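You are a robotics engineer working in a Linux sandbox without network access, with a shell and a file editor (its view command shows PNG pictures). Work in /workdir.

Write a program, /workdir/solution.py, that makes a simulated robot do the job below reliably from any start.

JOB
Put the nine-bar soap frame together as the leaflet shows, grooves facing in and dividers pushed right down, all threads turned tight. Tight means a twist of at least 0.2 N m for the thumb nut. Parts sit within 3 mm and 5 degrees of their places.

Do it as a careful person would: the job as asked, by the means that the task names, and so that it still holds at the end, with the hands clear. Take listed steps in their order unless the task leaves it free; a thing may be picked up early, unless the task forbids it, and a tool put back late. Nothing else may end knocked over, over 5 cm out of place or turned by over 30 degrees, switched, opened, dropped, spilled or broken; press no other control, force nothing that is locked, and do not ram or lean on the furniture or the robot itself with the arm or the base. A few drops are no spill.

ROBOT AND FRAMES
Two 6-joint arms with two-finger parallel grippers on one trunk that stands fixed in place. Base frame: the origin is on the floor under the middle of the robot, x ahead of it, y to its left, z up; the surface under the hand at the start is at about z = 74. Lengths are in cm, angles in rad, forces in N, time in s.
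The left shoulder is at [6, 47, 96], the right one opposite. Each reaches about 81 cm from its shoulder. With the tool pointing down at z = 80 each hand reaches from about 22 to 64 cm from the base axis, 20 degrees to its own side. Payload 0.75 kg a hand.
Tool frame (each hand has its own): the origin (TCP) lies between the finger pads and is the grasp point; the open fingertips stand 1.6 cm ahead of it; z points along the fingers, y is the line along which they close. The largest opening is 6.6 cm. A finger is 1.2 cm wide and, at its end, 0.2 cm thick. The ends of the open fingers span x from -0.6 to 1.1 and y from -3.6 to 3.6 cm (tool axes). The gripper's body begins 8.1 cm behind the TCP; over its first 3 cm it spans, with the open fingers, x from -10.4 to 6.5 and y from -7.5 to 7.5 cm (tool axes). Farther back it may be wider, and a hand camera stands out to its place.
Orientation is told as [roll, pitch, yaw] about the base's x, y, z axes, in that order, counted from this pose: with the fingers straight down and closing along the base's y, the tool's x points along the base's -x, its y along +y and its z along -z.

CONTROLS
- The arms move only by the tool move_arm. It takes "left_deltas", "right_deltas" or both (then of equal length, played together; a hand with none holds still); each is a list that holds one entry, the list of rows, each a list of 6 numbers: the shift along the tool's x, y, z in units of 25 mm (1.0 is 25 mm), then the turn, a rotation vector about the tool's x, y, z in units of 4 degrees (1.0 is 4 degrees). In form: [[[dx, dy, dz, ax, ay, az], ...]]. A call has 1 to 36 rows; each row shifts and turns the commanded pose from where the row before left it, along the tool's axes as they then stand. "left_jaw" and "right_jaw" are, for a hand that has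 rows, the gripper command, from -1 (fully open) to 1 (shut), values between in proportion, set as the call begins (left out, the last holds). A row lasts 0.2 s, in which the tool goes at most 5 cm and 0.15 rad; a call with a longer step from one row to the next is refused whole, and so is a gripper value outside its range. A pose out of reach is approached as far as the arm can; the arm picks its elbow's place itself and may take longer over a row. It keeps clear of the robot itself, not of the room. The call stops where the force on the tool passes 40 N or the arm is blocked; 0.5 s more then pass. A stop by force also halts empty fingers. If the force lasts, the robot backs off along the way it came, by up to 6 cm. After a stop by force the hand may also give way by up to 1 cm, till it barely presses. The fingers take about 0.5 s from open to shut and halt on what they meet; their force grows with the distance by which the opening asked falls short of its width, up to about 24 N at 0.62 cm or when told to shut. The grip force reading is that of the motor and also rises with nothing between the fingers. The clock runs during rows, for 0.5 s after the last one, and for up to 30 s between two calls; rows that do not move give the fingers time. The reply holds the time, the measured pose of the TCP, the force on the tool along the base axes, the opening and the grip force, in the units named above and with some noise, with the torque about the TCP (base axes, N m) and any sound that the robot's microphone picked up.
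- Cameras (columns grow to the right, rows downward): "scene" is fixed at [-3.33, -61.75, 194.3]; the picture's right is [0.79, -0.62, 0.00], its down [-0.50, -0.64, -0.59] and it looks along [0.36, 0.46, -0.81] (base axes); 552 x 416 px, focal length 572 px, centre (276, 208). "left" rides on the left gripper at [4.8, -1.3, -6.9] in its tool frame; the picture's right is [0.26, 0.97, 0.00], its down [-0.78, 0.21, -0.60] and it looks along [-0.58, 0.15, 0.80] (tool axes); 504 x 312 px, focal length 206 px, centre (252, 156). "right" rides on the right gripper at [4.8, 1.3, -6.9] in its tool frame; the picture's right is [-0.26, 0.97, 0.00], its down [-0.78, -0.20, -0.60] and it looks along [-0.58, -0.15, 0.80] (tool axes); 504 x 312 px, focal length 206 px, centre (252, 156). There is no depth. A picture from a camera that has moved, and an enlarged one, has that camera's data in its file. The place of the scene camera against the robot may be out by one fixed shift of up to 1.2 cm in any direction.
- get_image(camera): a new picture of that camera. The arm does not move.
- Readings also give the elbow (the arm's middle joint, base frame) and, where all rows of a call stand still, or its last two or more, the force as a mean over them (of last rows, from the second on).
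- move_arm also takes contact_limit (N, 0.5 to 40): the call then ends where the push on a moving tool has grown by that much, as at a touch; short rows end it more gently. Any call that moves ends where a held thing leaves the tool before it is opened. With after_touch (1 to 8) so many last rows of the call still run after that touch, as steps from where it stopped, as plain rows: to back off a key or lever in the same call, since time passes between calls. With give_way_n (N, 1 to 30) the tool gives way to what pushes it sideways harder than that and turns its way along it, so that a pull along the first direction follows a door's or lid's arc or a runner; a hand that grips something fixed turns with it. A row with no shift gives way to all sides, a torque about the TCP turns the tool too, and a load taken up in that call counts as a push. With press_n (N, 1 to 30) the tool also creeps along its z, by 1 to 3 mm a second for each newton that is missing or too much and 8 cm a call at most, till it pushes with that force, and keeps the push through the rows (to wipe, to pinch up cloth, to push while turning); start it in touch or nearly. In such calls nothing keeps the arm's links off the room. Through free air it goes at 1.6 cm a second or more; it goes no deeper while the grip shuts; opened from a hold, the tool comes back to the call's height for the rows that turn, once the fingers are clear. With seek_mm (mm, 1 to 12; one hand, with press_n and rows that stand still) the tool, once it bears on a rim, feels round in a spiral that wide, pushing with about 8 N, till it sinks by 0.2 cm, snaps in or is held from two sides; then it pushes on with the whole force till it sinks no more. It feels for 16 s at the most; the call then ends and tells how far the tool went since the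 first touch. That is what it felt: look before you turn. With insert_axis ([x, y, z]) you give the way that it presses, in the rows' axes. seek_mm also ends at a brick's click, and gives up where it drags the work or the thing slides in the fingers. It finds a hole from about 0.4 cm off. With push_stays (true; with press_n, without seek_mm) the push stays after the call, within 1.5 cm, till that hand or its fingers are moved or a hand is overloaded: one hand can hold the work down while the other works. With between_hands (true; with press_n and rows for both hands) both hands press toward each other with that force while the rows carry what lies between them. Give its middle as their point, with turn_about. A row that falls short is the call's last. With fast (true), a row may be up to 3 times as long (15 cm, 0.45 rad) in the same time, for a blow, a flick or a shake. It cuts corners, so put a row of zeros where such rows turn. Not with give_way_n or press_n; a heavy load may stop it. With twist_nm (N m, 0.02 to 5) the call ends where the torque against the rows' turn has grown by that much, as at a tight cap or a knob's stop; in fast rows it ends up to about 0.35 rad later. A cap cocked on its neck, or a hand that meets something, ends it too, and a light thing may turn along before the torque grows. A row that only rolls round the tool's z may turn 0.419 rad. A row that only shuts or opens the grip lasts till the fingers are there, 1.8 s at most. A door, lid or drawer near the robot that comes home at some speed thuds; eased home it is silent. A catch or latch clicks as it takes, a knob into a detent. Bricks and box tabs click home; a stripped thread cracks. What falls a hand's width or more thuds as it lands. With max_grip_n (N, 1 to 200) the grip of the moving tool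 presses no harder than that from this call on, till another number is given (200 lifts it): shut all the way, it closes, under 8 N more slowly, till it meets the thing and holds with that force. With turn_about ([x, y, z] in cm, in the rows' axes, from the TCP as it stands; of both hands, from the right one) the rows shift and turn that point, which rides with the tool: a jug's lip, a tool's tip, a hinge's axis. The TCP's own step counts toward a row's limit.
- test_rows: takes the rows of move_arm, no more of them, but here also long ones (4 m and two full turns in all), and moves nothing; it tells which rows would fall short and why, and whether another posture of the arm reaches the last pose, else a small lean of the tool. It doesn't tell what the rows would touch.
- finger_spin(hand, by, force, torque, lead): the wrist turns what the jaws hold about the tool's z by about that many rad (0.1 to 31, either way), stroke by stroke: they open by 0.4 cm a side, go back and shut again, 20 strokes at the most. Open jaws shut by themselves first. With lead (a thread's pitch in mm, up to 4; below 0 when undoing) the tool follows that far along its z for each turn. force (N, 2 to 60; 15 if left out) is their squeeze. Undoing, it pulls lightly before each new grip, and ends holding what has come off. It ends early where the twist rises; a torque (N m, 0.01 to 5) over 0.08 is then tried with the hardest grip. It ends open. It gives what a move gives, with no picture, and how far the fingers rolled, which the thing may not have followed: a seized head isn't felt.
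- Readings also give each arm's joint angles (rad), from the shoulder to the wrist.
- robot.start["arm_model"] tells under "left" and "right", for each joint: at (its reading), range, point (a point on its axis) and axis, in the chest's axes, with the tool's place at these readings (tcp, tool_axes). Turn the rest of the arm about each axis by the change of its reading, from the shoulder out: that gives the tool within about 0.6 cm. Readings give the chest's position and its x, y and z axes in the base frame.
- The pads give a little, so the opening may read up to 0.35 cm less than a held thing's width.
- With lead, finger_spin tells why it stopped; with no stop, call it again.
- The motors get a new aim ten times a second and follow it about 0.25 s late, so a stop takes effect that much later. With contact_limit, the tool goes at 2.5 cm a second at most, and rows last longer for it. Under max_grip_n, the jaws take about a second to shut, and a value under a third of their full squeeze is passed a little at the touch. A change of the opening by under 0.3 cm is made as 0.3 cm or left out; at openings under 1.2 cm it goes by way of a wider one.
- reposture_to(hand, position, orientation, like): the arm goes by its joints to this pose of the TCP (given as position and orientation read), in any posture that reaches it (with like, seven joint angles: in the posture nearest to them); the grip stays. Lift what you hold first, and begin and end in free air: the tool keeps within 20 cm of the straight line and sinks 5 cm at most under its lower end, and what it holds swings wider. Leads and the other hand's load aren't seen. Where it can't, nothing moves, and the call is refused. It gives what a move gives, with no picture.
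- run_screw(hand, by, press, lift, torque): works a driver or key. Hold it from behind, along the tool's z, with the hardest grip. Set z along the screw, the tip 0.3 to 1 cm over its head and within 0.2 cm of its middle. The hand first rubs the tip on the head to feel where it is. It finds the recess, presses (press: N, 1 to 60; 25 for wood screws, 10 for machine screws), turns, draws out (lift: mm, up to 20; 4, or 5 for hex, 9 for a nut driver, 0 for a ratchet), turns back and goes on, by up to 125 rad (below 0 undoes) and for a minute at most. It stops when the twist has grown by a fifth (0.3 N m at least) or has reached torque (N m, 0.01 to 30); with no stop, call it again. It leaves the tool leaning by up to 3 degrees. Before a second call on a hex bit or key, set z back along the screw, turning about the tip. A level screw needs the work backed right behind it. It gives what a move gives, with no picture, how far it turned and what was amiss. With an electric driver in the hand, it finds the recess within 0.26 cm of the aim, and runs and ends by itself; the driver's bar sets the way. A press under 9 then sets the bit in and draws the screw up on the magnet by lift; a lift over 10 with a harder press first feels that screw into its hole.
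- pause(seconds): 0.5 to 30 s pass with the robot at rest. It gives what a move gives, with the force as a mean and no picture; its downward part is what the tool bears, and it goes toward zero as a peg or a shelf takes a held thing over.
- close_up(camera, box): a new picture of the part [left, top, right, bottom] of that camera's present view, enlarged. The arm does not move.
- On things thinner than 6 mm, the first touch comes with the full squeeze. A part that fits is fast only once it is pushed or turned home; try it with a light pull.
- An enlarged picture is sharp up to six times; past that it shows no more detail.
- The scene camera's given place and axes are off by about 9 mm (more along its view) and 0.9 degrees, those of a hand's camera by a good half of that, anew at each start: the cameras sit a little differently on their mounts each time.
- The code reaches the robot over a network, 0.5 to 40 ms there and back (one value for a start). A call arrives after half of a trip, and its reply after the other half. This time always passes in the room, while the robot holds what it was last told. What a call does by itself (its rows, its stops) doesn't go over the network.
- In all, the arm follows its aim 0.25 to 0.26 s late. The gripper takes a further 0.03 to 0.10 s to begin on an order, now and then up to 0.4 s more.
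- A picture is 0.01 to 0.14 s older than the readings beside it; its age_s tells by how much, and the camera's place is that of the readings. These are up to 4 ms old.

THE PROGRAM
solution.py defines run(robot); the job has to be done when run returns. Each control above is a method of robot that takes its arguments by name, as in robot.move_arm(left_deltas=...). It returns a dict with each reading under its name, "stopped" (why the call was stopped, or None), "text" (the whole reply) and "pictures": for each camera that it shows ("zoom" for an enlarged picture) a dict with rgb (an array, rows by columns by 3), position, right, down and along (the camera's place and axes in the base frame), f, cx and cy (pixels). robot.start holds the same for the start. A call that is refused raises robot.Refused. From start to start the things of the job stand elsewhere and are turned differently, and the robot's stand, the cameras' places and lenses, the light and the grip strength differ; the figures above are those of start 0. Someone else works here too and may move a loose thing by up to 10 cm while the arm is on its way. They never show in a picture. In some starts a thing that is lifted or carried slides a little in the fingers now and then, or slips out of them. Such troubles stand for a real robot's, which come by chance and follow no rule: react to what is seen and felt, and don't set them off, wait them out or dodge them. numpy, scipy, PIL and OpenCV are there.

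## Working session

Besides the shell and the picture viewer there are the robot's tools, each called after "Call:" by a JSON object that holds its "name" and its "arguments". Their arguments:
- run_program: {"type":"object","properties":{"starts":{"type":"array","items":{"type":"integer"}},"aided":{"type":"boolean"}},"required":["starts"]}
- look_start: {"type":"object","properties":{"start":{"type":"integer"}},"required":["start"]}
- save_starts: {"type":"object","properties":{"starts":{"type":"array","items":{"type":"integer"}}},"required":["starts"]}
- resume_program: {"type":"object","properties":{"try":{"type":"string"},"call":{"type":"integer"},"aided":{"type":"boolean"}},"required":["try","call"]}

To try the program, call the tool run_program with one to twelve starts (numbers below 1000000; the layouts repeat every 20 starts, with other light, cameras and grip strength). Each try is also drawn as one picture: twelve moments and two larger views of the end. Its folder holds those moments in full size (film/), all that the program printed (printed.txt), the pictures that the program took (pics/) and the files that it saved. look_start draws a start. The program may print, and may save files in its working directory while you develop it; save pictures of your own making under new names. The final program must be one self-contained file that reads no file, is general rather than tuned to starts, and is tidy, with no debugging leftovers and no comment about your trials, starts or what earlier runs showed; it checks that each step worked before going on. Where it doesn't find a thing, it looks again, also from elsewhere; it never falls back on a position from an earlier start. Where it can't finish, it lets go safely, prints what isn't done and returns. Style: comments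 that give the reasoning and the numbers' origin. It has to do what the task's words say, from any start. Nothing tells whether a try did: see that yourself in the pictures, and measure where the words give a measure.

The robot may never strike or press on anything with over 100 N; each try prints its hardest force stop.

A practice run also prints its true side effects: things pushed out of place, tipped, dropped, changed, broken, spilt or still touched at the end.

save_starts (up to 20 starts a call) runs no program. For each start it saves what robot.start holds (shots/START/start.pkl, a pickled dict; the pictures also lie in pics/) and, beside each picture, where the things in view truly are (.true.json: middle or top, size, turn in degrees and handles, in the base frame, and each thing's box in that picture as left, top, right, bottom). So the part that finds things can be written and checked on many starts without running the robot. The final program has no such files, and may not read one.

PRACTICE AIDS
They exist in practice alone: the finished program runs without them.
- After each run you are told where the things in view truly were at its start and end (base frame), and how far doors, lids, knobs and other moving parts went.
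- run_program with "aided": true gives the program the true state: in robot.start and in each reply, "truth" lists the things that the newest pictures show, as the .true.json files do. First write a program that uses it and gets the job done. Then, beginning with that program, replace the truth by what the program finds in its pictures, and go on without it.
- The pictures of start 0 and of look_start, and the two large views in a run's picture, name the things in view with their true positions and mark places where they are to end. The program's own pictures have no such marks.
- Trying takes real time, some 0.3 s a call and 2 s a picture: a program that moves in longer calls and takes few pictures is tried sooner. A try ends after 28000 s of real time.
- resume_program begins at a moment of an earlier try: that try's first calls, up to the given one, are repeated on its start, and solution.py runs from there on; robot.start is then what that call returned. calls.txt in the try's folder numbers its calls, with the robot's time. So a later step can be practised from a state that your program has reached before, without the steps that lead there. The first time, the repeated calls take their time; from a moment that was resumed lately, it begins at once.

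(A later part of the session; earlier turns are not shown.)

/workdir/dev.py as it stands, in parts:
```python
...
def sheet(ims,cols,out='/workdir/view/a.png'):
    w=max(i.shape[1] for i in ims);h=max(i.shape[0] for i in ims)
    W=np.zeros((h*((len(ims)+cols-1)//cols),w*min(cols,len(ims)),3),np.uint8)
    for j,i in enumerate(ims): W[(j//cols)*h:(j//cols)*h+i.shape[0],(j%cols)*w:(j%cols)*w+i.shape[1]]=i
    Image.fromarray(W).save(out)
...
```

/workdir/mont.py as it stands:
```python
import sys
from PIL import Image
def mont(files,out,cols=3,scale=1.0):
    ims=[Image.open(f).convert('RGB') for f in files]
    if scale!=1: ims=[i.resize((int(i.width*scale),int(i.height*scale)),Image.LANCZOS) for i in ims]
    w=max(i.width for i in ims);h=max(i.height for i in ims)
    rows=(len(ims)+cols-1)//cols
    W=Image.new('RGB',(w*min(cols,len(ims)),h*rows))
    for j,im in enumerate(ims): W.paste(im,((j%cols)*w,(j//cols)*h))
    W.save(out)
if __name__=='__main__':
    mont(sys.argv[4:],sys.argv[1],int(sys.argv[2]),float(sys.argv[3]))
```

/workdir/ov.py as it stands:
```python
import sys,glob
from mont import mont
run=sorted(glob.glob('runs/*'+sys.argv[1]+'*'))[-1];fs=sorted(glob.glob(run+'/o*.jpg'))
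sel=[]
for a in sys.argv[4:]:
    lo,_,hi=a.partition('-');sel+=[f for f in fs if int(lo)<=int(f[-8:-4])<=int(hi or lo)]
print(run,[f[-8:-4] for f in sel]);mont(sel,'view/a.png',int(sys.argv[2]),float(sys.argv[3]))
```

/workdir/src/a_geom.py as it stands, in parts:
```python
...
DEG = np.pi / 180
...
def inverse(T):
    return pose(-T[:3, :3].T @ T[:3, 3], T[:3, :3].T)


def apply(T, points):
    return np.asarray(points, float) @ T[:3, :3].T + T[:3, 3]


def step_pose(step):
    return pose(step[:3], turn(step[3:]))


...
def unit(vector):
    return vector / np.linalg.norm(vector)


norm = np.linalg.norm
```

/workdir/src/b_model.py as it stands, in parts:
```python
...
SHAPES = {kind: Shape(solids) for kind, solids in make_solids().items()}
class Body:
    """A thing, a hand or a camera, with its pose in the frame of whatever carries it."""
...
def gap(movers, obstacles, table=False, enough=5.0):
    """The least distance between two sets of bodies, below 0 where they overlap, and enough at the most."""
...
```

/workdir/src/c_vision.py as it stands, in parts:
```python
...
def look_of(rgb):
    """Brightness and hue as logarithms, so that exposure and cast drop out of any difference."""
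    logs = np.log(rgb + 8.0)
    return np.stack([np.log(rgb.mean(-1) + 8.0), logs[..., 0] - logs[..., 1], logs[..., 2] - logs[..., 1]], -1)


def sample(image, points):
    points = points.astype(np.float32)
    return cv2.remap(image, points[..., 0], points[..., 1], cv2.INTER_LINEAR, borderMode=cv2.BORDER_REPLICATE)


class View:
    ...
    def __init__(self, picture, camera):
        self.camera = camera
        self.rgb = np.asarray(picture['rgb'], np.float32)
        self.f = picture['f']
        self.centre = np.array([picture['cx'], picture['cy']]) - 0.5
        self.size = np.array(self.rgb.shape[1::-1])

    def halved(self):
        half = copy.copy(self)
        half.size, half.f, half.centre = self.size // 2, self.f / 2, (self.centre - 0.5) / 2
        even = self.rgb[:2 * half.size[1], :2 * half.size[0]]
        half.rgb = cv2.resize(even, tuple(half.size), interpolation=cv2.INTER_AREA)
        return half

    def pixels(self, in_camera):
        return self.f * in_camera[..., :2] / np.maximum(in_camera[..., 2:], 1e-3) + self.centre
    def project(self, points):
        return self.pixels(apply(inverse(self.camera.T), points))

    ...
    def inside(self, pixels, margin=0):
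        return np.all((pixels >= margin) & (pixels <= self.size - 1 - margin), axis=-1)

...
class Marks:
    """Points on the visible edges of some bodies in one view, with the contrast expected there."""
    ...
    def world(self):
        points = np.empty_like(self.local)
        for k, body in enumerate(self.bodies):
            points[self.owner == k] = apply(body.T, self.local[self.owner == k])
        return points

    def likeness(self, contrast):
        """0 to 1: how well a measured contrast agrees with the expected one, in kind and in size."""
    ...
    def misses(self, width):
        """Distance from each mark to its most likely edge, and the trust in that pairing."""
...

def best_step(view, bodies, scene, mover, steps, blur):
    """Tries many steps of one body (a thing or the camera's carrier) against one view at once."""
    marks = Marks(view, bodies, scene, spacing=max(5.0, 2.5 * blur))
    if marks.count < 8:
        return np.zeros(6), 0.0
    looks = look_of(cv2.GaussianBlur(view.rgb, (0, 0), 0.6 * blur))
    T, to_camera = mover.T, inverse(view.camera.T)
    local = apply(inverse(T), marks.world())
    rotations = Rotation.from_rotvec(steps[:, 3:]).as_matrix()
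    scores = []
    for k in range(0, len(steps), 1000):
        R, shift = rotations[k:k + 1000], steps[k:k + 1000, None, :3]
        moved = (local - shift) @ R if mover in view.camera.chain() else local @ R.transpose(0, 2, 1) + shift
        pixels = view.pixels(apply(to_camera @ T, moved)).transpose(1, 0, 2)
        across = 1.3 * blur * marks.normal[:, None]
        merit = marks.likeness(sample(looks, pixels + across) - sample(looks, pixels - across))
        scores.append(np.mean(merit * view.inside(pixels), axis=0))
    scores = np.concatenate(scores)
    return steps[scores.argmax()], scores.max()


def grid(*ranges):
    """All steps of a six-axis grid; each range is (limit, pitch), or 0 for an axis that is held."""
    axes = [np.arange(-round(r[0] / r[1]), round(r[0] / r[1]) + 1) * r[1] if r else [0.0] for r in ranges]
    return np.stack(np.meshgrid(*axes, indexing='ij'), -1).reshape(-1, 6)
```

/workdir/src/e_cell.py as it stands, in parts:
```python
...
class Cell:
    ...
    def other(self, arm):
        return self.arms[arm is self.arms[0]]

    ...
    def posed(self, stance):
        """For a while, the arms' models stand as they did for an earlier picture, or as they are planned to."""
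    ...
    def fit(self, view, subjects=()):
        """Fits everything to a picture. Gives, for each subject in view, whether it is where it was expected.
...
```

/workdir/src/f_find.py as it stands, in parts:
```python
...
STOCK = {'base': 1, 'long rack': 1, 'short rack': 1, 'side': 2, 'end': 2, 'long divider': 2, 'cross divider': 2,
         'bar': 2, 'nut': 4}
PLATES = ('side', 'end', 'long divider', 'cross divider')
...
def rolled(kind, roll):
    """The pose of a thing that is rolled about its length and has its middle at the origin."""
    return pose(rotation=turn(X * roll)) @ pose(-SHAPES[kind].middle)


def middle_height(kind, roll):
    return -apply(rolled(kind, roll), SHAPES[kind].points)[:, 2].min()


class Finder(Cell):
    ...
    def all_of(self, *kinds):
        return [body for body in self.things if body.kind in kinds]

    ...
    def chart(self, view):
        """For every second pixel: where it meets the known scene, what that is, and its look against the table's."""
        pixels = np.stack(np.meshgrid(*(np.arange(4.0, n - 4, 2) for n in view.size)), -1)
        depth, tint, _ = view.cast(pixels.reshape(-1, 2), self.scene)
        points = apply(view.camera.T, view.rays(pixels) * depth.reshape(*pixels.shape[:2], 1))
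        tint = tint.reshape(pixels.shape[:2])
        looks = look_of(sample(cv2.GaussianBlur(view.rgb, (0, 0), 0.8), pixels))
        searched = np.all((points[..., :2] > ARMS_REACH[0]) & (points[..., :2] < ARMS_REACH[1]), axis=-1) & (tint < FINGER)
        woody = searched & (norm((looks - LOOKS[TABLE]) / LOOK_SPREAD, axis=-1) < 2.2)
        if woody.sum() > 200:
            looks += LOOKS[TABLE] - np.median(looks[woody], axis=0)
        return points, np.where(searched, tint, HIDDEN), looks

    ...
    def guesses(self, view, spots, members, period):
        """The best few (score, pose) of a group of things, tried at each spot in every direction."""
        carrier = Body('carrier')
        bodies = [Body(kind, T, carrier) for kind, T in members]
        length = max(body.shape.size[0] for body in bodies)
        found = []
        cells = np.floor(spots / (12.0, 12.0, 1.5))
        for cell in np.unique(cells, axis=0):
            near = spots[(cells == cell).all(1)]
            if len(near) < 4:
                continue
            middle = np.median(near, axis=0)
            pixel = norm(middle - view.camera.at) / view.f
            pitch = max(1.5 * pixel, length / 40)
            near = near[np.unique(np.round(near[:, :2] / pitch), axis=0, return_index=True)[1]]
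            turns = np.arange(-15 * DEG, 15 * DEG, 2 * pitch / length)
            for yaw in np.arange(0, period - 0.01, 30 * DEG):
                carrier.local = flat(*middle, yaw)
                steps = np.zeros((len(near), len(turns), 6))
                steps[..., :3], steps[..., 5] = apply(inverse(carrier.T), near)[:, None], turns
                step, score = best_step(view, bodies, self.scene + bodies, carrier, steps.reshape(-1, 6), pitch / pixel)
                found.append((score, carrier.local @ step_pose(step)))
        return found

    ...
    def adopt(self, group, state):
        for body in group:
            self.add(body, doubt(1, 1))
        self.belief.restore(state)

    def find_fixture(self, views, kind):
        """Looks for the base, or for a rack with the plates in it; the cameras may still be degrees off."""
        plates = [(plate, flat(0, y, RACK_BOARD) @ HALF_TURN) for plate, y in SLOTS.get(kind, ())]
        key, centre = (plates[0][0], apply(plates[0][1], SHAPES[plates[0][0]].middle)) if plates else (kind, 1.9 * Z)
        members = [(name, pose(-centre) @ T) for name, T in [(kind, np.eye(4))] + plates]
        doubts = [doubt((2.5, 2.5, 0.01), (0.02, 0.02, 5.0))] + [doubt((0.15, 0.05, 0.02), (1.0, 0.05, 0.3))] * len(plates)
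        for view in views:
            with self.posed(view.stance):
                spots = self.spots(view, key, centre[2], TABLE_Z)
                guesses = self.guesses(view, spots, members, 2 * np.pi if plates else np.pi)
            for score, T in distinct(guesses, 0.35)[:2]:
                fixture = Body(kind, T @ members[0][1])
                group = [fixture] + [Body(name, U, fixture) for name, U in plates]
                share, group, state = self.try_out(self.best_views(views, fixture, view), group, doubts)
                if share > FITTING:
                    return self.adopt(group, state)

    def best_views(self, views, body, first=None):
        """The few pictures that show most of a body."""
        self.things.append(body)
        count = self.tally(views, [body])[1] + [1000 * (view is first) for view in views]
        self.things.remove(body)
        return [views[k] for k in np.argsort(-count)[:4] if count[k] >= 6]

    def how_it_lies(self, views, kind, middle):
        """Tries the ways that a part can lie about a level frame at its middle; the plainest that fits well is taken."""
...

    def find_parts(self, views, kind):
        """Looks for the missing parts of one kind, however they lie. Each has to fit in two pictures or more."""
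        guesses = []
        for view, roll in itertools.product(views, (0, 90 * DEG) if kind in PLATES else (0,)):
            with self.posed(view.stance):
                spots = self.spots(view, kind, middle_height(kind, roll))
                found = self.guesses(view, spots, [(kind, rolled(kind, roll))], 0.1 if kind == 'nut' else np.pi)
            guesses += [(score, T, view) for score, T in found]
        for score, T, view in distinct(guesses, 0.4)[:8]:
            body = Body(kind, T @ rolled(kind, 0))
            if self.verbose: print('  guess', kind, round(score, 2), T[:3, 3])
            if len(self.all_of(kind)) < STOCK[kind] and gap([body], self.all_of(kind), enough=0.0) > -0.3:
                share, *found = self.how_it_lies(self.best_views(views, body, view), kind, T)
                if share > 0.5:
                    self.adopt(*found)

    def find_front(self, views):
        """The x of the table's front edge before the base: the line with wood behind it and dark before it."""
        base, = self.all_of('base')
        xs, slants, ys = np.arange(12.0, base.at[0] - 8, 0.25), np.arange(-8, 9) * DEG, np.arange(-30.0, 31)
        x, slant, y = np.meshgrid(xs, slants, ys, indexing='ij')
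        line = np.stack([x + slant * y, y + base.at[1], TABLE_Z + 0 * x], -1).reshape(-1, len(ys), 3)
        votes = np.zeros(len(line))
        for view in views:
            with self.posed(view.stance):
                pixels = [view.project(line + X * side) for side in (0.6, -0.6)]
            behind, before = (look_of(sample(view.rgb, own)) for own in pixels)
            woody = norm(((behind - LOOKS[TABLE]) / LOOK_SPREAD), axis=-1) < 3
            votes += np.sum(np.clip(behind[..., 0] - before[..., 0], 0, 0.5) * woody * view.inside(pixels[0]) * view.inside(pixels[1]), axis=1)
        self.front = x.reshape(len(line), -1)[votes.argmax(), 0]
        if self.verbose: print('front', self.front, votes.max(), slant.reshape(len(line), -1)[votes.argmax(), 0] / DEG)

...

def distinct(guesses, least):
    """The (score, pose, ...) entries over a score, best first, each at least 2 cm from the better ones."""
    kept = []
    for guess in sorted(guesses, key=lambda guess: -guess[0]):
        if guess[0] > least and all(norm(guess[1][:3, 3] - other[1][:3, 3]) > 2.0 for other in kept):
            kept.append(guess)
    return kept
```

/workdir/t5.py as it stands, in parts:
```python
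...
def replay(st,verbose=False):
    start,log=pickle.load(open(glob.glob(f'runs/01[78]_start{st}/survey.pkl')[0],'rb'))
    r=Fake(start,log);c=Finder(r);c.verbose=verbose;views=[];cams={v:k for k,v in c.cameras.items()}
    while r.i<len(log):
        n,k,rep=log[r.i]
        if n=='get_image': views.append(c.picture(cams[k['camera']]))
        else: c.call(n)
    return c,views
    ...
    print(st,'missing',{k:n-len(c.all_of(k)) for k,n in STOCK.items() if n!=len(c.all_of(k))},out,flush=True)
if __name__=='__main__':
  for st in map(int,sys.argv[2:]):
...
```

```bash
cd /workdir && export OPENBLAS_NUM_THREADS=1 OMP_NUM_THREADS=1
(timeout 550 python3 t5.py v 26 30 25 > o1.txt 2>&1 &  timeout 550 python3 t5.py v 29 34 > o2.txt 2>&1; wait); cat o1.txt o2.txt | grep -v "rack \[" | cut -c1-150 | awk '/guess/{c=0} {c++; if(c<=3||/time/)print}' | grep -v "base \[" | head -120
```

```text
  guess bar 0.95 [ 46.026 -20.485  75.412]
    bar [4. 6. 9. 1.] [14. 54. 43. 31.] 0.0 [ 46.173 -20.094  75.477] [0.001 0.    1.   ] 90.84431720472048
    bar [6. 7. 9. 5.] [16. 51. 47. 35.] 0.0 [ 46.026 -20.485  75.412] [0. 0. 1.] 92.18873385392469
  guess bar 0.8 [42.556 44.052 74.602]
    bar [2. 3. 1. 0.] [ 8. 52. 47. 42.] 0.0 [42.556 44.052 74.602] [0. 0. 1.] -14.999999999999998
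    bar [2. 3. 1. 0.] [ 8. 52. 47. 42.] 0.0 [42.556 44.052 74.602] [0. 0. 1.] -14.999999999999998
  guess bar 0.79 [32.293 28.615 74.602]
    bar [30. 51. 41. 33.] [32. 80. 82. 65.] 0.58 [32.808 28.412 74.683] [0.002 0.001 1.   ] 94.2878897332731
    bar [18. 50. 43. 34.] [20. 81. 82. 66.] 0.56 [32.821 28.161 74.665] [0.007 0.003 1.   ] 94.36064011427615
  guess bar 0.76 [34.257 19.587 74.602]
  guess bar 0.72 [42.721 28.481 75.407]
    bar [37. 50. 36.  6.] [47. 77. 66. 55.] 0.51 [42.443 28.672 75.188] [-0.001 -0.006  1.   ] 94.90627321063202
    bar [48. 88. 71. 29.] [ 58. 105.  88.  77.] 0.0 [42.059 28.698 76.122] [ 0.042 -0.088  0.995] 96.48523499758038
  guess bar 0.68 [ 46.344 -23.057  75.626]
  guess bar 0.66 [42.528 38.941 75.407]
  guess bar 0.65 [ 53.457 -21.957  77.887]
  guess nut 0.99 [ 40.401 -24.725  75.612]
    nut [22. 28. 28. 11.] [26. 31. 31. 18.] 0.77 [ 40.283 -24.708  75.642] [-0.     0.001  1.   ] 13.659768095733783
    nut [22. 28. 28. 11.] [26. 31. 31. 18.] 0.77 [ 40.284 -24.722  75.654] [0.01  0.007 1.   ] 13.845527818026383
  guess nut 0.99 [ 33.065 -32.59   74.802]
    nut [20. 29. 26. 12.] [20. 31. 31. 18.] 0.79 [ 33.113 -32.534  74.856] [-0.    -0.005  1.   ] -5.914319235246426
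  guess nut 0.98 [ 40.167 -29.612  75.612]
    nut [25. 31. 30. 14.] [26. 31. 31. 16.] 0.88 [ 40.316 -29.535  75.683] [-0.001 -0.003  1.   ] 5.045953105048918
  guess nut 0.97 [ 37.55  -17.782  75.612]
    nut [12. 26. 24. 20.] [13. 30. 28. 21.] 0.8 [ 37.61  -17.516  75.624] [ 0.    -0.002  1.   ] -0.6973734837820661
  guess nut 0.84 [49.648 20.829 76.843]
  guess nut 0.7 [46.877 32.447 75.606]
  guess nut 0.69 [46.13  20.695 76.844]
  guess nut 0.67 [45.486 28.864 77.87 ]
front 28.75 190.0979824066162 -1.0
time 44 front-rack -20.0 26 missing {} ['bar err 7.8 tilt 0/0']
  guess bar 0.81 [38.548 37.912 75.409]
    bar [ 12. 109. 107.  57.] [ 15. 111. 112.  68.] 0.9 [38.012 36.719 76.233] [ 0.003 -0.001  1.   ] 85.67859449180192
  guess bar 0.72 [ 48.007 -15.741  75.409]
    bar [0. 1. 0. 0.] [19. 38. 21. 17.] 0.0 [ 48.007 -15.741  75.409] [0. 0. 1.] 100.78310078088704
    bar [0. 1. 0. 0.] [19. 38. 21. 17.] 0.0 [ 48.007 -15.741  75.409] [0. 0. 1.] 100.78310078088704
  guess bar 0.67 [37.34  35.969 75.409]
  guess bar 0.67 [52.931 38.51  75.411]
    bar [6. 2. 2. 3.] [34. 42. 38. 34.] 0.0 [52.931 38.51  75.411] [0. 0. 1.] 86.45915590261646
    bar [6. 2. 2. 3.] [34. 42. 38. 34.] 0.0 [52.931 38.51  75.411] [0. 0. 1.] 86.45915590261646
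  guess bar 0.66 [39.242 44.863 75.409]
  guess bar 0.65 [37.943 31.84  75.41 ]
  guess bar 0.64 [39.785 47.625 75.409]
  guess bar 0.64 [32.931 23.913 75.41 ]
    bar [16.  3. 22.  4.] [ 26. 101.  88.  47.] 0.0 [33.066 23.898 75.423] [0. 0. 1.] 85.5955248477133
    bar [16.  3. 25.  6.] [26. 93. 88. 47.] 0.0 [33.063 23.898 75.424] [0.006 0.006 1.   ] 85.55832356107902
  guess nut 0.99 [ 40.563 -34.668  74.802]
    nut [ 8. 27. 23. 22.] [10. 30. 28. 28.] 0.75 [ 40.582 -34.056  74.858] [-0.002 -0.006  1.   ] -14.923272954342565
    nut [ 2. 23. 17. 20.] [ 2. 28. 24. 27.] 0.68 [ 40.431 -33.828  75.165] [ 0.019 -0.386  0.922] -14.42016118789838
  guess nut 0.99 [31.476 17.43  74.802]
    nut [25. 27. 22. 14.] [29. 32. 25. 17.] 0.78 [31.444 17.523 74.851] [ 0.    -0.001  1.   ] 6.292260952275004
    nut [25. 28. 22. 14.] [29. 32. 25. 17.] 0.79 [31.434 17.517 74.853] [0.02  0.001 1.   ] 6.337289966777767
  guess nut 0.98 [ 34.866 -20.074  75.609]
    nut [25. 26. 15.  9.] [27. 32. 17. 16.] 0.74 [ 34.896 -20.105  75.611] [ 0.    -0.001  1.   ] -15.748145153170773
    nut [27. 27. 14.  9.] [29. 32. 17. 16.] 0.74 [ 34.89  -20.112  75.624] [ 0.011 -0.007  1.   ] -15.394429692048885
  guess nut 0.94 [ 34.945 -24.841  75.608]
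    nut [25. 26. 23. 12.] [27. 28. 25. 12.] 0.84 [ 34.906 -24.892  75.552] [-0.     0.001  1.   ] 13.71410746392028
  guess nut 0.71 [44.663 30.234 75.61 ]
  guess nut 0.65 [75.258 -5.667 74.802]
  guess nut 0.64 [41.784 42.671 75.609]
  guess nut 0.64 [45.531 39.341 77.64 ]
front 23.5 160.5260763168335 -1.0
time 41 front-rack -20.0 30 missing {'bar': 1} []
  guess bar 0.97 [29.606 24.449 74.602]
    bar [24.  8. 22. 33.] [30. 56. 60. 73.] 0.0 [30.065 23.574 75.093] [-0.002  0.003  1.   ] 98.27602957793931
    bar [22. 19. 22. 46.] [23. 59. 55. 72.] 0.0 [30.025 23.559 74.925] [-0.015  0.08   0.997] 99.19791613700335
  guess bar 0.94 [39.744 27.329 75.408]
    bar [6. 8. 3. 6.] [15. 79. 77. 71.] 0.0 [39.778 26.952 74.741] [0.    0.002 1.   ] 6.232561156987609
    bar [ 5. 14. 11.  6.] [ 31. 110.  91.  87.] 0.0 [39.744 27.329 75.408] [0. 0. 1.] 7.918311805232925
  guess bar 0.9 [ 41.388 -34.12   75.408]
    bar [ 1.  2. 29. 31.] [29. 63. 70. 70.] 0.0 [ 42.105 -32.988  75.003] [-0.     0.004  1.   ] 0.44396875611057146
    bar [11. 18.  7.  5.] [35. 77. 73. 73.] 0.0 [ 41.381 -33.593  75.509] [0.002 0.031 1.   ] 1.4512577085869032
  guess bar 0.88 [37.98  16.316 75.408]
    bar [17. 95. 95. 85.] [20. 96. 96. 88.] 0.94 [38.226 15.363 76.216] [ 0.004 -0.     1.   ] 88.70017545285332
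  guess bar 0.77 [37.899 24.747 75.408]
  guess bar 0.76 [32.297 15.871 75.408]
    bar [32. 66. 68. 39.] [38. 94. 94. 54.] 0.71 [31.458 15.464 75.3  ] [-0.002  0.019  1.   ] 99.59927163165332
    bar [37. 89. 90. 57.] [37. 93. 93. 57.] 0.94 [31.407 15.392 75.584] [-0.011  0.081  0.997] 99.17647490120733
  guess bar 0.75 [ 44.083 -45.495  75.408]
  guess bar 0.74 [ 41.191 -47.582  76.694]
  guess nut 0.99 [31.177 -8.822 74.802]
    nut [ 9. 24. 27. 14.] [15. 28. 28. 16.] 0.76 [31.106 -8.453 74.851] [ 0.    -0.007  1.   ] 3.497849171225481
    nut [10. 25. 28. 15.] [15. 28. 28. 16.] 0.8 [31.117 -8.458 74.893] [-0.009 -0.041  0.999] 3.6063802487373415
  guess nut 0.99 [ 35.062 -44.783  75.608]
    nut [24. 22. 11. 12.] [25. 22. 13. 13.] 0.83 [ 35.081 -44.71   75.547] [0.001 0.001 1.   ] 4.546651326147807
  guess nut 0.95 [ 38.253 -59.444  74.802]
    nut [28. 31. 11. 11.] [31. 31. 15. 15.] 0.79 [ 38.223 -59.434  74.844] [-0.     0.005  1.   ] 8.43857573295881
  guess nut 0.74 [41.916 23.476 75.609]
    nut [8. 7. 0. 0.] [16. 18. 21.  9.] 0.0 [41.603 23.283 75.558] [-0.     0.001  1.   ] 7.1792937803961605
    nut [8. 5. 3. 3.] [16. 19. 22.  8.] 0.0 [41.654 23.345 75.79 ] [-0.021  0.153  0.988] 7.186712045123589
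  guess nut 0.64 [45.362  5.017 77.92 ]
    nut [3. 0. 3. 7.] [ 7. 14. 10.  9.] 0.0 [45.725  6.198 77.285] [ 0.    -0.006  1.   ] -0.04391058336705318
    nut [ 2. 10.  5.  2.] [ 5. 23. 25. 10.] 0.0 [44.661  5.918 77.775] [-0.131 -0.053  0.99 ] -0.16178335734026394
  guess nut 0.64 [45.422  9.525 77.169]
    nut [2. 1. 4. 1.] [ 6. 11.  8.  4.] 0.0 [45.972  9.819 77.389] [0. 0. 1.] -15.001148097177795
    nut [4. 0. 2. 2.] [ 7. 15. 16.  5.] 0.0 [45.552  9.179 77.389] [-0.057  0.191  0.98 ] -14.4888568131303
  guess nut 0.6 [45.434 14.017 78.571]
    nut [ 5.  8.  6. 11.] [13. 26. 25. 26.] 0.0 [45.516 13.634 78.515] [0. 0. 1.] 12.273372228698687
    nut [3. 2. 2. 4.] [12. 25. 28. 23.] 0.0 [45.831 13.716 78.359] [-0.057  0.048  0.997] 12.308764852581756
  guess nut 0.6 [ 76.329 -22.132  74.802]
    nut [4. 0. 1. 1.] [12. 18. 18. 15.] 0.0 [ 76.329 -22.132  74.802] [0. 0. 1.] -14.999999999999998
    nut [4. 0. 1. 0.] [ 9. 12. 11. 11.] 0.0 [ 76.29  -22.031  74.535] [0.103 0.036 0.994] -15.184628738315517
time 56 front-rack -20.1 25 missing {'nut': 1} []
  guess bar 0.78 [41.46  36.041 74.602]
    bar [15.  1.  1. 13.] [28. 95. 63. 58.] 0.0 [41.686 36.05  74.765] [0. 0. 1.] 92.16618580747246
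    bar [16.  1.  0. 12.] [30. 96. 64. 57.] 0.0 [41.688 36.05  74.763] [0.049 0.003 0.999] 92.12444025859413
  guess bar 0.75 [47.704 12.804 75.409]
    bar [33. 50. 47. 45.] [44. 98. 78. 73.] 0.58 [47.531 13.877 76.182] [ 0.01  -0.001  1.   ] 93.80541904852852
    bar [30. 45. 51. 45.] [40. 92. 77. 70.] 0.0 [47.729 14.071 75.782] [ 0.048 -0.072  0.996] 96.27806632019252
  guess bar 0.74 [47.283 21.58  75.408]
  guess bar 0.74 [41.698 29.465 75.406]
    bar [32. 57. 40. 32.] [ 49. 112.  87.  76.] 0.0 [41.448 29.45  75.554] [ 0.004 -0.     1.   ] 92.21298391018573
    bar [32. 78. 44. 51.] [ 65. 109.  83.  82.] 0.59 [41.096 27.852 76.595] [0.051 0.099 0.994] 89.94943741612596
  guess bar 0.73 [ 53.25  -29.546  75.413]
  guess bar 0.73 [47.265 24.807 75.407]
  guess bar 0.69 [41.278 26.24  75.407]
  guess bar 0.68 [48.108 16.626 75.408]
  guess nut 1.0 [ 50.625 -48.749  74.802]
    nut [15. 30. 14. 12.] [17. 32. 18. 18.] 0.75 [ 50.459 -48.734  74.825] [-0. -0.  1.] -2.424814603730687
    nut [14. 30. 13. 12.] [17. 32. 18. 18.] 0.73 [ 50.43  -48.713  74.853] [ 0.002 -0.01   1.   ] -2.3184813597423397
```

```bash
cd /workdir && python3 - <<'EOF'
p='src/c_vision.py';s=open(p).read()
a=s.index("def best_step(");b=s.index("def grid(")
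s=s[:a]+'''def step_merits(view, bodies, scene, mover, steps, blur):
    """Tries many steps of a mover that carries the bodies. Gives each step's summed merit, and the number of marks."""
    marks = Marks(view, bodies, scene, spacing=max(5.0, 2.0 * blur))
    if not marks.count:
        return np.zeros(len(steps)), 0
    looks = view.looks(blur)
    local, to_camera = apply(inverse(mover.T), marks.world()), inverse(view.camera.T) @ mover.T
    rotations = Rotation.from_rotvec(steps[:, 3:]).as_matrix()
    across, merits = 1.3 * blur * marks.normal[:, None], []
    for k in range(0, len(steps), 1000):
        moved = local @ rotations[k:k + 1000].transpose(0, 2, 1) + steps[k:k + 1000, None, :3]
        pixels = view.pixels(apply(to_camera, moved)).transpose(1, 0, 2)
        merit = marks.likeness(sample(looks, pixels + across) - sample(looks, pixels - across))
        merits.append(np.sum(np.where(view.inside(pixels), merit, 0.4), axis=0))
    return np.concatenate(merits), marks.count


'''+s[b:]
s=s.replace('''        self.size = np.array(self.rgb.shape[1::-1])

''','''        self.size = np.array(self.rgb.shape[1::-1])
        self.blurred = {}

    def looks(self, blur):
        sigma = round(1.2 * blur) / 2
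        if sigma not in self.blurred:
            self.blurred[sigma] = look_of(cv2.GaussianBlur(self.rgb, (0, 0), sigma))
        return self.blurred[sigma]

''',1)
open(p,'w').write(s)
p='src/f_find.py';s=open(p).read()
s=s.replace('''                step, score = best_step(view, bodies, self.scene + bodies, carrier, steps.reshape(-1, 6), pitch / pixel)
                found.append((score, carrier.local @ step_pose(step)))
''','''                steps = steps.reshape(-1, 6)
                merits, count = step_merits(view, bodies, self.scene + bodies, carrier, steps, pitch / pixel)
                # Few marks fit anywhere by chance, so each score is thinned by some that count as misses.
                found += distinct([(merits[k] / (count + 8), carrier.local @ step_pose(steps[k]))
                                   for k in np.argsort(-merits)[:40]], 0.3, length)[:2]
''').replace("cells = np.floor(spots / (12.0, 12.0, 1.5))","cells = np.floor(spots / (*[min(2 * length, 12.0)] * 2, 1.5))")
s=s.replace("looks = look_of(sample(cv2.GaussianBlur(view.rgb, (0, 0), 0.8), pixels))","looks = sample(view.looks(1.5), pixels)")
s=s.replace("distinct(guesses, 0.35)[:2]","distinct(guesses, 0.3, 0)[:2]")
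a=s.index("    def find_parts(");b=s.index("    def find_front(")
s=s[:a]+'''    def polish(self, views, body, carrier):
        """Slides a guess along its length and along the first picture's line of sight, to where all pictures agree."""
        length = body.shape.size[0]
        with self.posed(views[0].stance):
            ray = unit(apply(inverse(carrier.T), views[0].camera.at))
        for slide in (0.45 * length, 0.08 * length):
            steps = grid((slide, 0.5), (0.3, 0.3), (1.2, 0.4), 0, 0, (0.5 / length, 0.5 / length))
            steps[:, :3] = steps[:, :3] * (1, 1, 0) + steps[:, 2:3] * ray
            merits, count = 0, 15
            for view in views:
                with self.posed(view.stance):
                    own, n = step_merits(view, [body], self.scene + [body], carrier, steps, 2.0)
                merits, count = merits + own, count + n
            carrier.local = carrier.local @ step_pose(steps[merits.argmax()])
        return merits.max() / count

    def find_parts(self, views, kind):
        """Looks for the missing parts of one kind, however they lie. Each has to fit in two pictures or more."""
        guesses, polished = [], []
        length = SHAPES[kind].size[0]
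        for view, roll in itertools.product(views, (0, 90 * DEG) if kind in PLATES else (0,)):
            with self.posed(view.stance):
                spots = self.spots(view, kind, middle_height(kind, roll))
                found = self.guesses(view, spots, [(kind, rolled(kind, roll))], 0.1 if kind == 'nut' else np.pi)
            guesses += [(score, T, view, roll) for score, T in found]
        for _, T, view, roll in distinct(guesses, 0.3, length)[:12]:
            carrier = Body('carrier', T)
            body = Body(kind, rolled(kind, roll), carrier)
            showing = self.best_views(views, body, view)
            if len(showing) > 1:
                polished.append((self.polish(showing, body, carrier), carrier.T, showing))
        for score, T, showing in distinct(polished, 0.33, length)[:STOCK[kind] + 2]:
            if self.verbose: print('  guess', kind, round(score, 2), T[:3, 3])
            if len(self.all_of(kind)) < STOCK[kind] and gap([Body(kind, T @ rolled(kind, 0))], self.all_of(kind), enough=0.0) > -0.3:
                share, *found = self.how_it_lies(showing, kind, T)
                if share > 0.5:
                    self.adopt(*found)

'''+s[b:]
a=s.index("def distinct(")
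s=s[:a]+'''def distinct(guesses, least, length):
    """The (score, pose, ...) entries over a score, best first, without those that lie on a better one."""
    kept, extent = [], np.array([max(length / 3, 1.5), 1.5, 3.0])
    for guess in sorted(guesses, key=lambda guess: -guess[0]):
        if guess[0] > least and all(norm((guess[1][:3, 3] - other[1][:3, 3]) @ other[1][:3, :3] / extent) > 1 for other in kept):
            kept.append(guess)
    return kept
'''
open(p,'w').write(s)
EOF
export OPENBLAS_NUM_THREADS=1 OMP_NUM_THREADS=1
(timeout 570 python3 t5.py v 20 21 23 24 25 26 27 28 > o1.txt 2>&1 &  timeout 570 python3 t5.py v 29 30 31 32 34 35 37 38 > o2.txt 2>&1; wait); grep -h -A8 "Traceback" o1.txt o2.txt; grep -h "^time" o1.txt o2.txt
```

```text
time 36 front-rack -20.3 20 missing {} ['nut err 1.0 tilt 22/0']
time 36 front-rack -19.5 21 missing {} ['long divider err 1.1 tilt 1/0', 'long divider err 1.2 tilt 1/0', 'side err 1.2 tilt 1/0', 'side err 1.2 tilt 1/0']
time 38 front-rack -19.9 23 missing {} []
time 28 front-rack -19.6 24 missing {} []
time 41 front-rack -20.0 25 missing {} []
time 37 front-rack -20.0 26 missing {} []
time 32 front-rack -19.6 27 missing {} []
time 29 front-rack -19.8 28 missing {} []
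time 41 front-rack -19.4 29 missing {} ['nut err 1.3 tilt 0/0']
time 28 front-rack -20.0 30 missing {} []
time 28 front-rack -19.6 31 missing {} []
time 36 front-rack -20.0 32 missing {} []
time 30 front-rack -20.0 34 missing {'nut': 1} []
time 35 front-rack -19.6 35 missing {} []
time 41 front-rack -19.2 37 missing {} []
time 42 front-rack -19.7 38 missing {} []
```

```bash
cd /workdir && awk '/^time.* 32 missing/{f=1} /^time.* 34 missing/{f=0} f' o2.txt | grep nut | cut -c1-140 | head -30; grep -h "guess" o1.txt o2.txt | awk '{print $2,$3}' | sort | uniq -c | awk '{printf "%s:%s×%s ",$2,$3,$1}'
```

```text
  guess nut 0.82 [ 39.576 -20.06   75.608]
    nut [30. 26. 28. 25.] [32. 30. 29. 28.] 0.84 [ 39.624 -20.075  75.629] [-0.001 -0.003  1.   ] 4.876819552472386
  guess nut 0.8 [ 35.967 -31.735  75.537]
    nut [26. 30. 22. 13.] [28. 31. 22. 16.] 0.85 [ 35.995 -31.785  75.551] [ 0.    -0.006  1.   ] 6.430430983975433
  guess nut 0.78 [ 39.719 -24.811  75.608]
    nut [30. 25. 16. 14.] [31. 28. 17. 18.] 0.82 [ 39.658 -24.865  75.611] [-0.     0.001  1.   ] -5.057139844095225
  guess nut 0.67 [ 33.661 -24.862  74.802]
    nut [11. 16. 13.  2.] [21. 25. 28. 12.] 0.44 [ 33.728 -24.948  74.743] [-0.002  0.003  1.   ] 14.952498314711576
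    nut [24. 23. 22.  8.] [26. 24. 26. 11.] 0.0 [ 34.089 -25.069  74.967] [-0.591  0.189  0.785] 21.884459850772178
    nut [12.  8. 12.  6.] [21. 13. 27. 12.] 0.46 [ 33.976 -25.125  75.205] [ 0.367 -0.902  0.228] 19.509664955445423
    nut [13. 10.  9.  8.] [26. 26. 17. 10.] 0.0 [ 34.055 -24.947  74.827] [0.547 0.446 0.708] 102.81857241643701
    nut [23. 28. 23.  7.] [27. 28. 27. 10.] 0.0 [ 34.11  -25.072  74.92 ] [-0.598  0.185  0.78 ] -174.9544199005069
    nut [24. 23. 24.  6.] [26. 24. 27.  9.] 0.0 [ 34.11  -25.054  74.959] [-0.636  0.113  0.764] -74.13243814920591
    nut [ 6. 11.  7.  8.] [13. 15. 26. 10.] 0.43 [ 34.09  -25.082  74.935] [ 0.249 -0.968 -0.   ] 14.431280846661277
    nut [11. 10.  9.  7.] [25. 17. 24.  9.] 0.0 [ 34.178 -24.919  75.03 ] [ 0.927  0.263 -0.266] 105.12443627008426
  guess nut 0.41 [48.963 25.776 76.362]
    nut [2. 0. 0. 1.] [ 5.  6.  7. 19.] 0.0 [49.208 25.806 76.573] [-0.  0.  1.] 12.09479328612822
    nut [2. 1. 3. 0.] [ 8.  6.  6. 18.] 0.0 [48.963 25.776 76.362] [0. 0. 1.] 12.09474721161928
    nut [3. 0. 1. 0.] [ 7.  3.  3. 11.] 0.0 [48.963 25.776 76.362] [ 0.148 -0.691  0.707] 12.09474721161928
    nut [0. 0. 0. 3.] [ 2.  4.  1. 20.] 0.0 [48.963 25.776 76.362] [0.691 0.148 0.707] 102.09474721161928
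    nut [1. 2. 1. 0.] [ 1.  4.  1. 13.] 0.0 [48.963 25.776 76.362] [-0.148  0.691  0.707] -167.90525278838072
    nut [1. 1. 1. 0.] [ 3.  2.  1. 10.] 0.0 [48.963 25.776 76.362] [-0.691 -0.148  0.707] -77.90525278838074
    nut [0. 1. 2. 2.] [ 3.  4.  3. 14.] 0.0 [48.963 25.776 76.362] [ 0.21  -0.978  0.   ] 12.09474721161928
    nut [1. 7. 1. 0.] [ 3. 15.  1.  8.] 0.0 [48.963 25.776 76.362] [0.978 0.21  0.   ] 102.09474721161928
  guess nut 0.39 [77.705 -8.174 75.995]
    nut [8. 8. 9. 3.] [16. 16. 16. 15.] 0.0 [77.201 -6.83  76.144] [0.001 0.001 1.   ] -36.38545021423672
    nut [13. 13.  1.  9.] [18. 18. 16. 15.] 0.47 [77.859 -8.43  75.204] [ 0.191 -0.159  0.969] -36.158654319138726
    nut [5. 5. 0. 5.] [ 7.  7. 13.  9.] 0.0 [78.535 -8.674 74.8  ] [-0.804 -0.449  0.391] -44.32058936418245
    nut [6. 6. 0. 6.] [10. 10.  8. 11.] 0.37 [77.921 -8.458 75.135] [ 0.605 -0.604  0.519] 51.489708462710695
    nut [7. 7. 2. 3.] [15. 15.  6.  7.] 0.0 [77.777 -8.124 75.503] [0.464 0.189 0.866] 144.84405608447304
bar:0.34×2 bar:0.35×2 bar:0.36×3 bar:0.37×1 bar:0.38×2 bar:0.41×2 bar:0.46×2 bar:0.48×1 bar:0.49×1 bar:0.54×1 bar:0.58×1 bar:0.59×1 bar:0.6×1 bar:0.65×1 bar:0.67×1 bar:0.7×1 bar:0.73×2 bar:0.74×2 bar:0.75×2 bar:0.76×6 bar:0.77×1 bar:0.78×2 bar:0.8×1 bar:0.81×2 bar:0.83×3 bar:0.84×1 bar:0.85×1 bar:0.86×1 bar:0.89×2 bar:0.9×1 bar:0.91×1 nut:0.34×3 nut:0.36×3 nut:0.38×3 nut:0.39×1 nut:0.4×1 nut:0.41×5 nut:0.43×4 nut:0.45×1 nut:0.46×2 nut:0.48×2 nut:0.51×1 nut:0.66×1 nut:0.67×2 nut:0.68×2 nut:0.7×2 nut:0.72×1 nut:0.73×2 nut:0.74×1 nut:0.75×3 nut:0.76×5 nut:0.77×6 nut:0.78×5 nut:0.79×9 nut:0.8×11 nut:0.81×5 nut:0.82×3 nut:0.83×5 nut:0.84×2 
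```

```bash
cd /workdir && cat > t6.py <<'EOF'
exec(open('t5.py').read().split("if __name__")[0])
c,views=replay(34)
c.find_fixture([views[4]]+views[:4]+views[5:],'base')
ims=[]
for v in views:
    with c.posed(v.stance):
        c.fit(v)
for v in [views[k] for k in(1,3,8,10,4)]:
    with c.posed(v.stance):
        p=v.project(np.array([[35.,-26,75]]))[0].astype(int);r=40 if v.f<400 else 24
        im=np.pad(v.rgb,((60,60),(60,60),(0,0)))[p[1]+60-r:p[1]+60+r,p[0]+60-r:p[0]+60+r]
        ims.append(cv2.resize((255*(im/255)**.6).astype(np.uint8),(380,380),interpolation=cv2.INTER_CUBIC))
sheet(ims,5)
EOF
python3 t6.py
```

```text
(no output)
```

View /workdir/view/a.png

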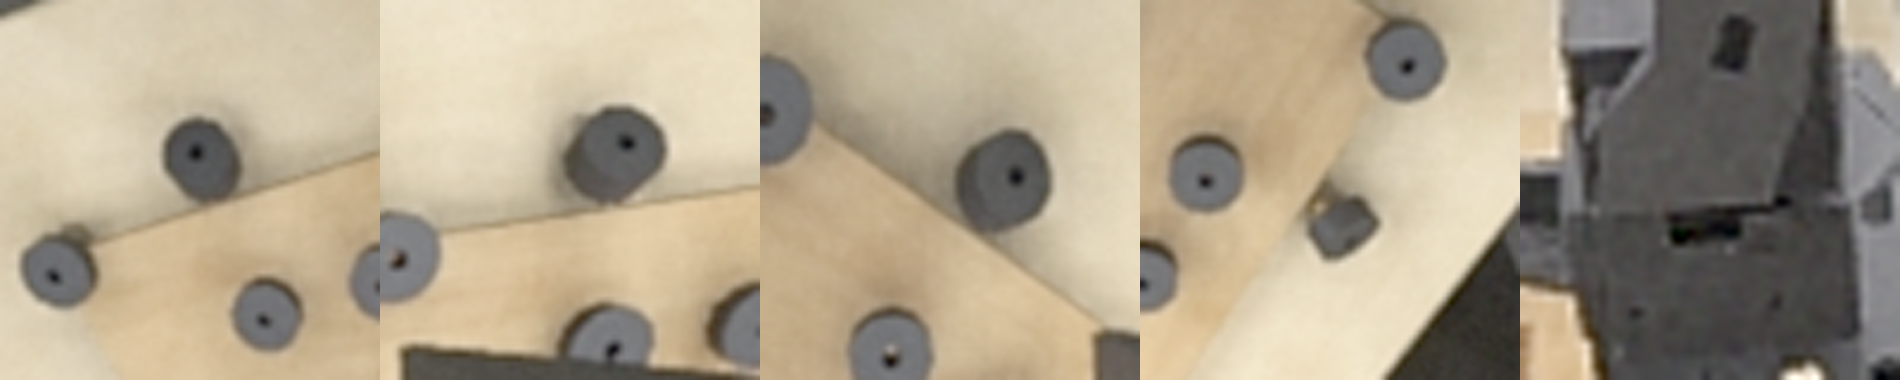

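```bash
cd /workdir && python3 ov.py 016 3 0.62 32 41 51 61 65 72
```

```text
runs/016_start2 ['0032', '0041', '0051', '0061', '0065', '0072']
```

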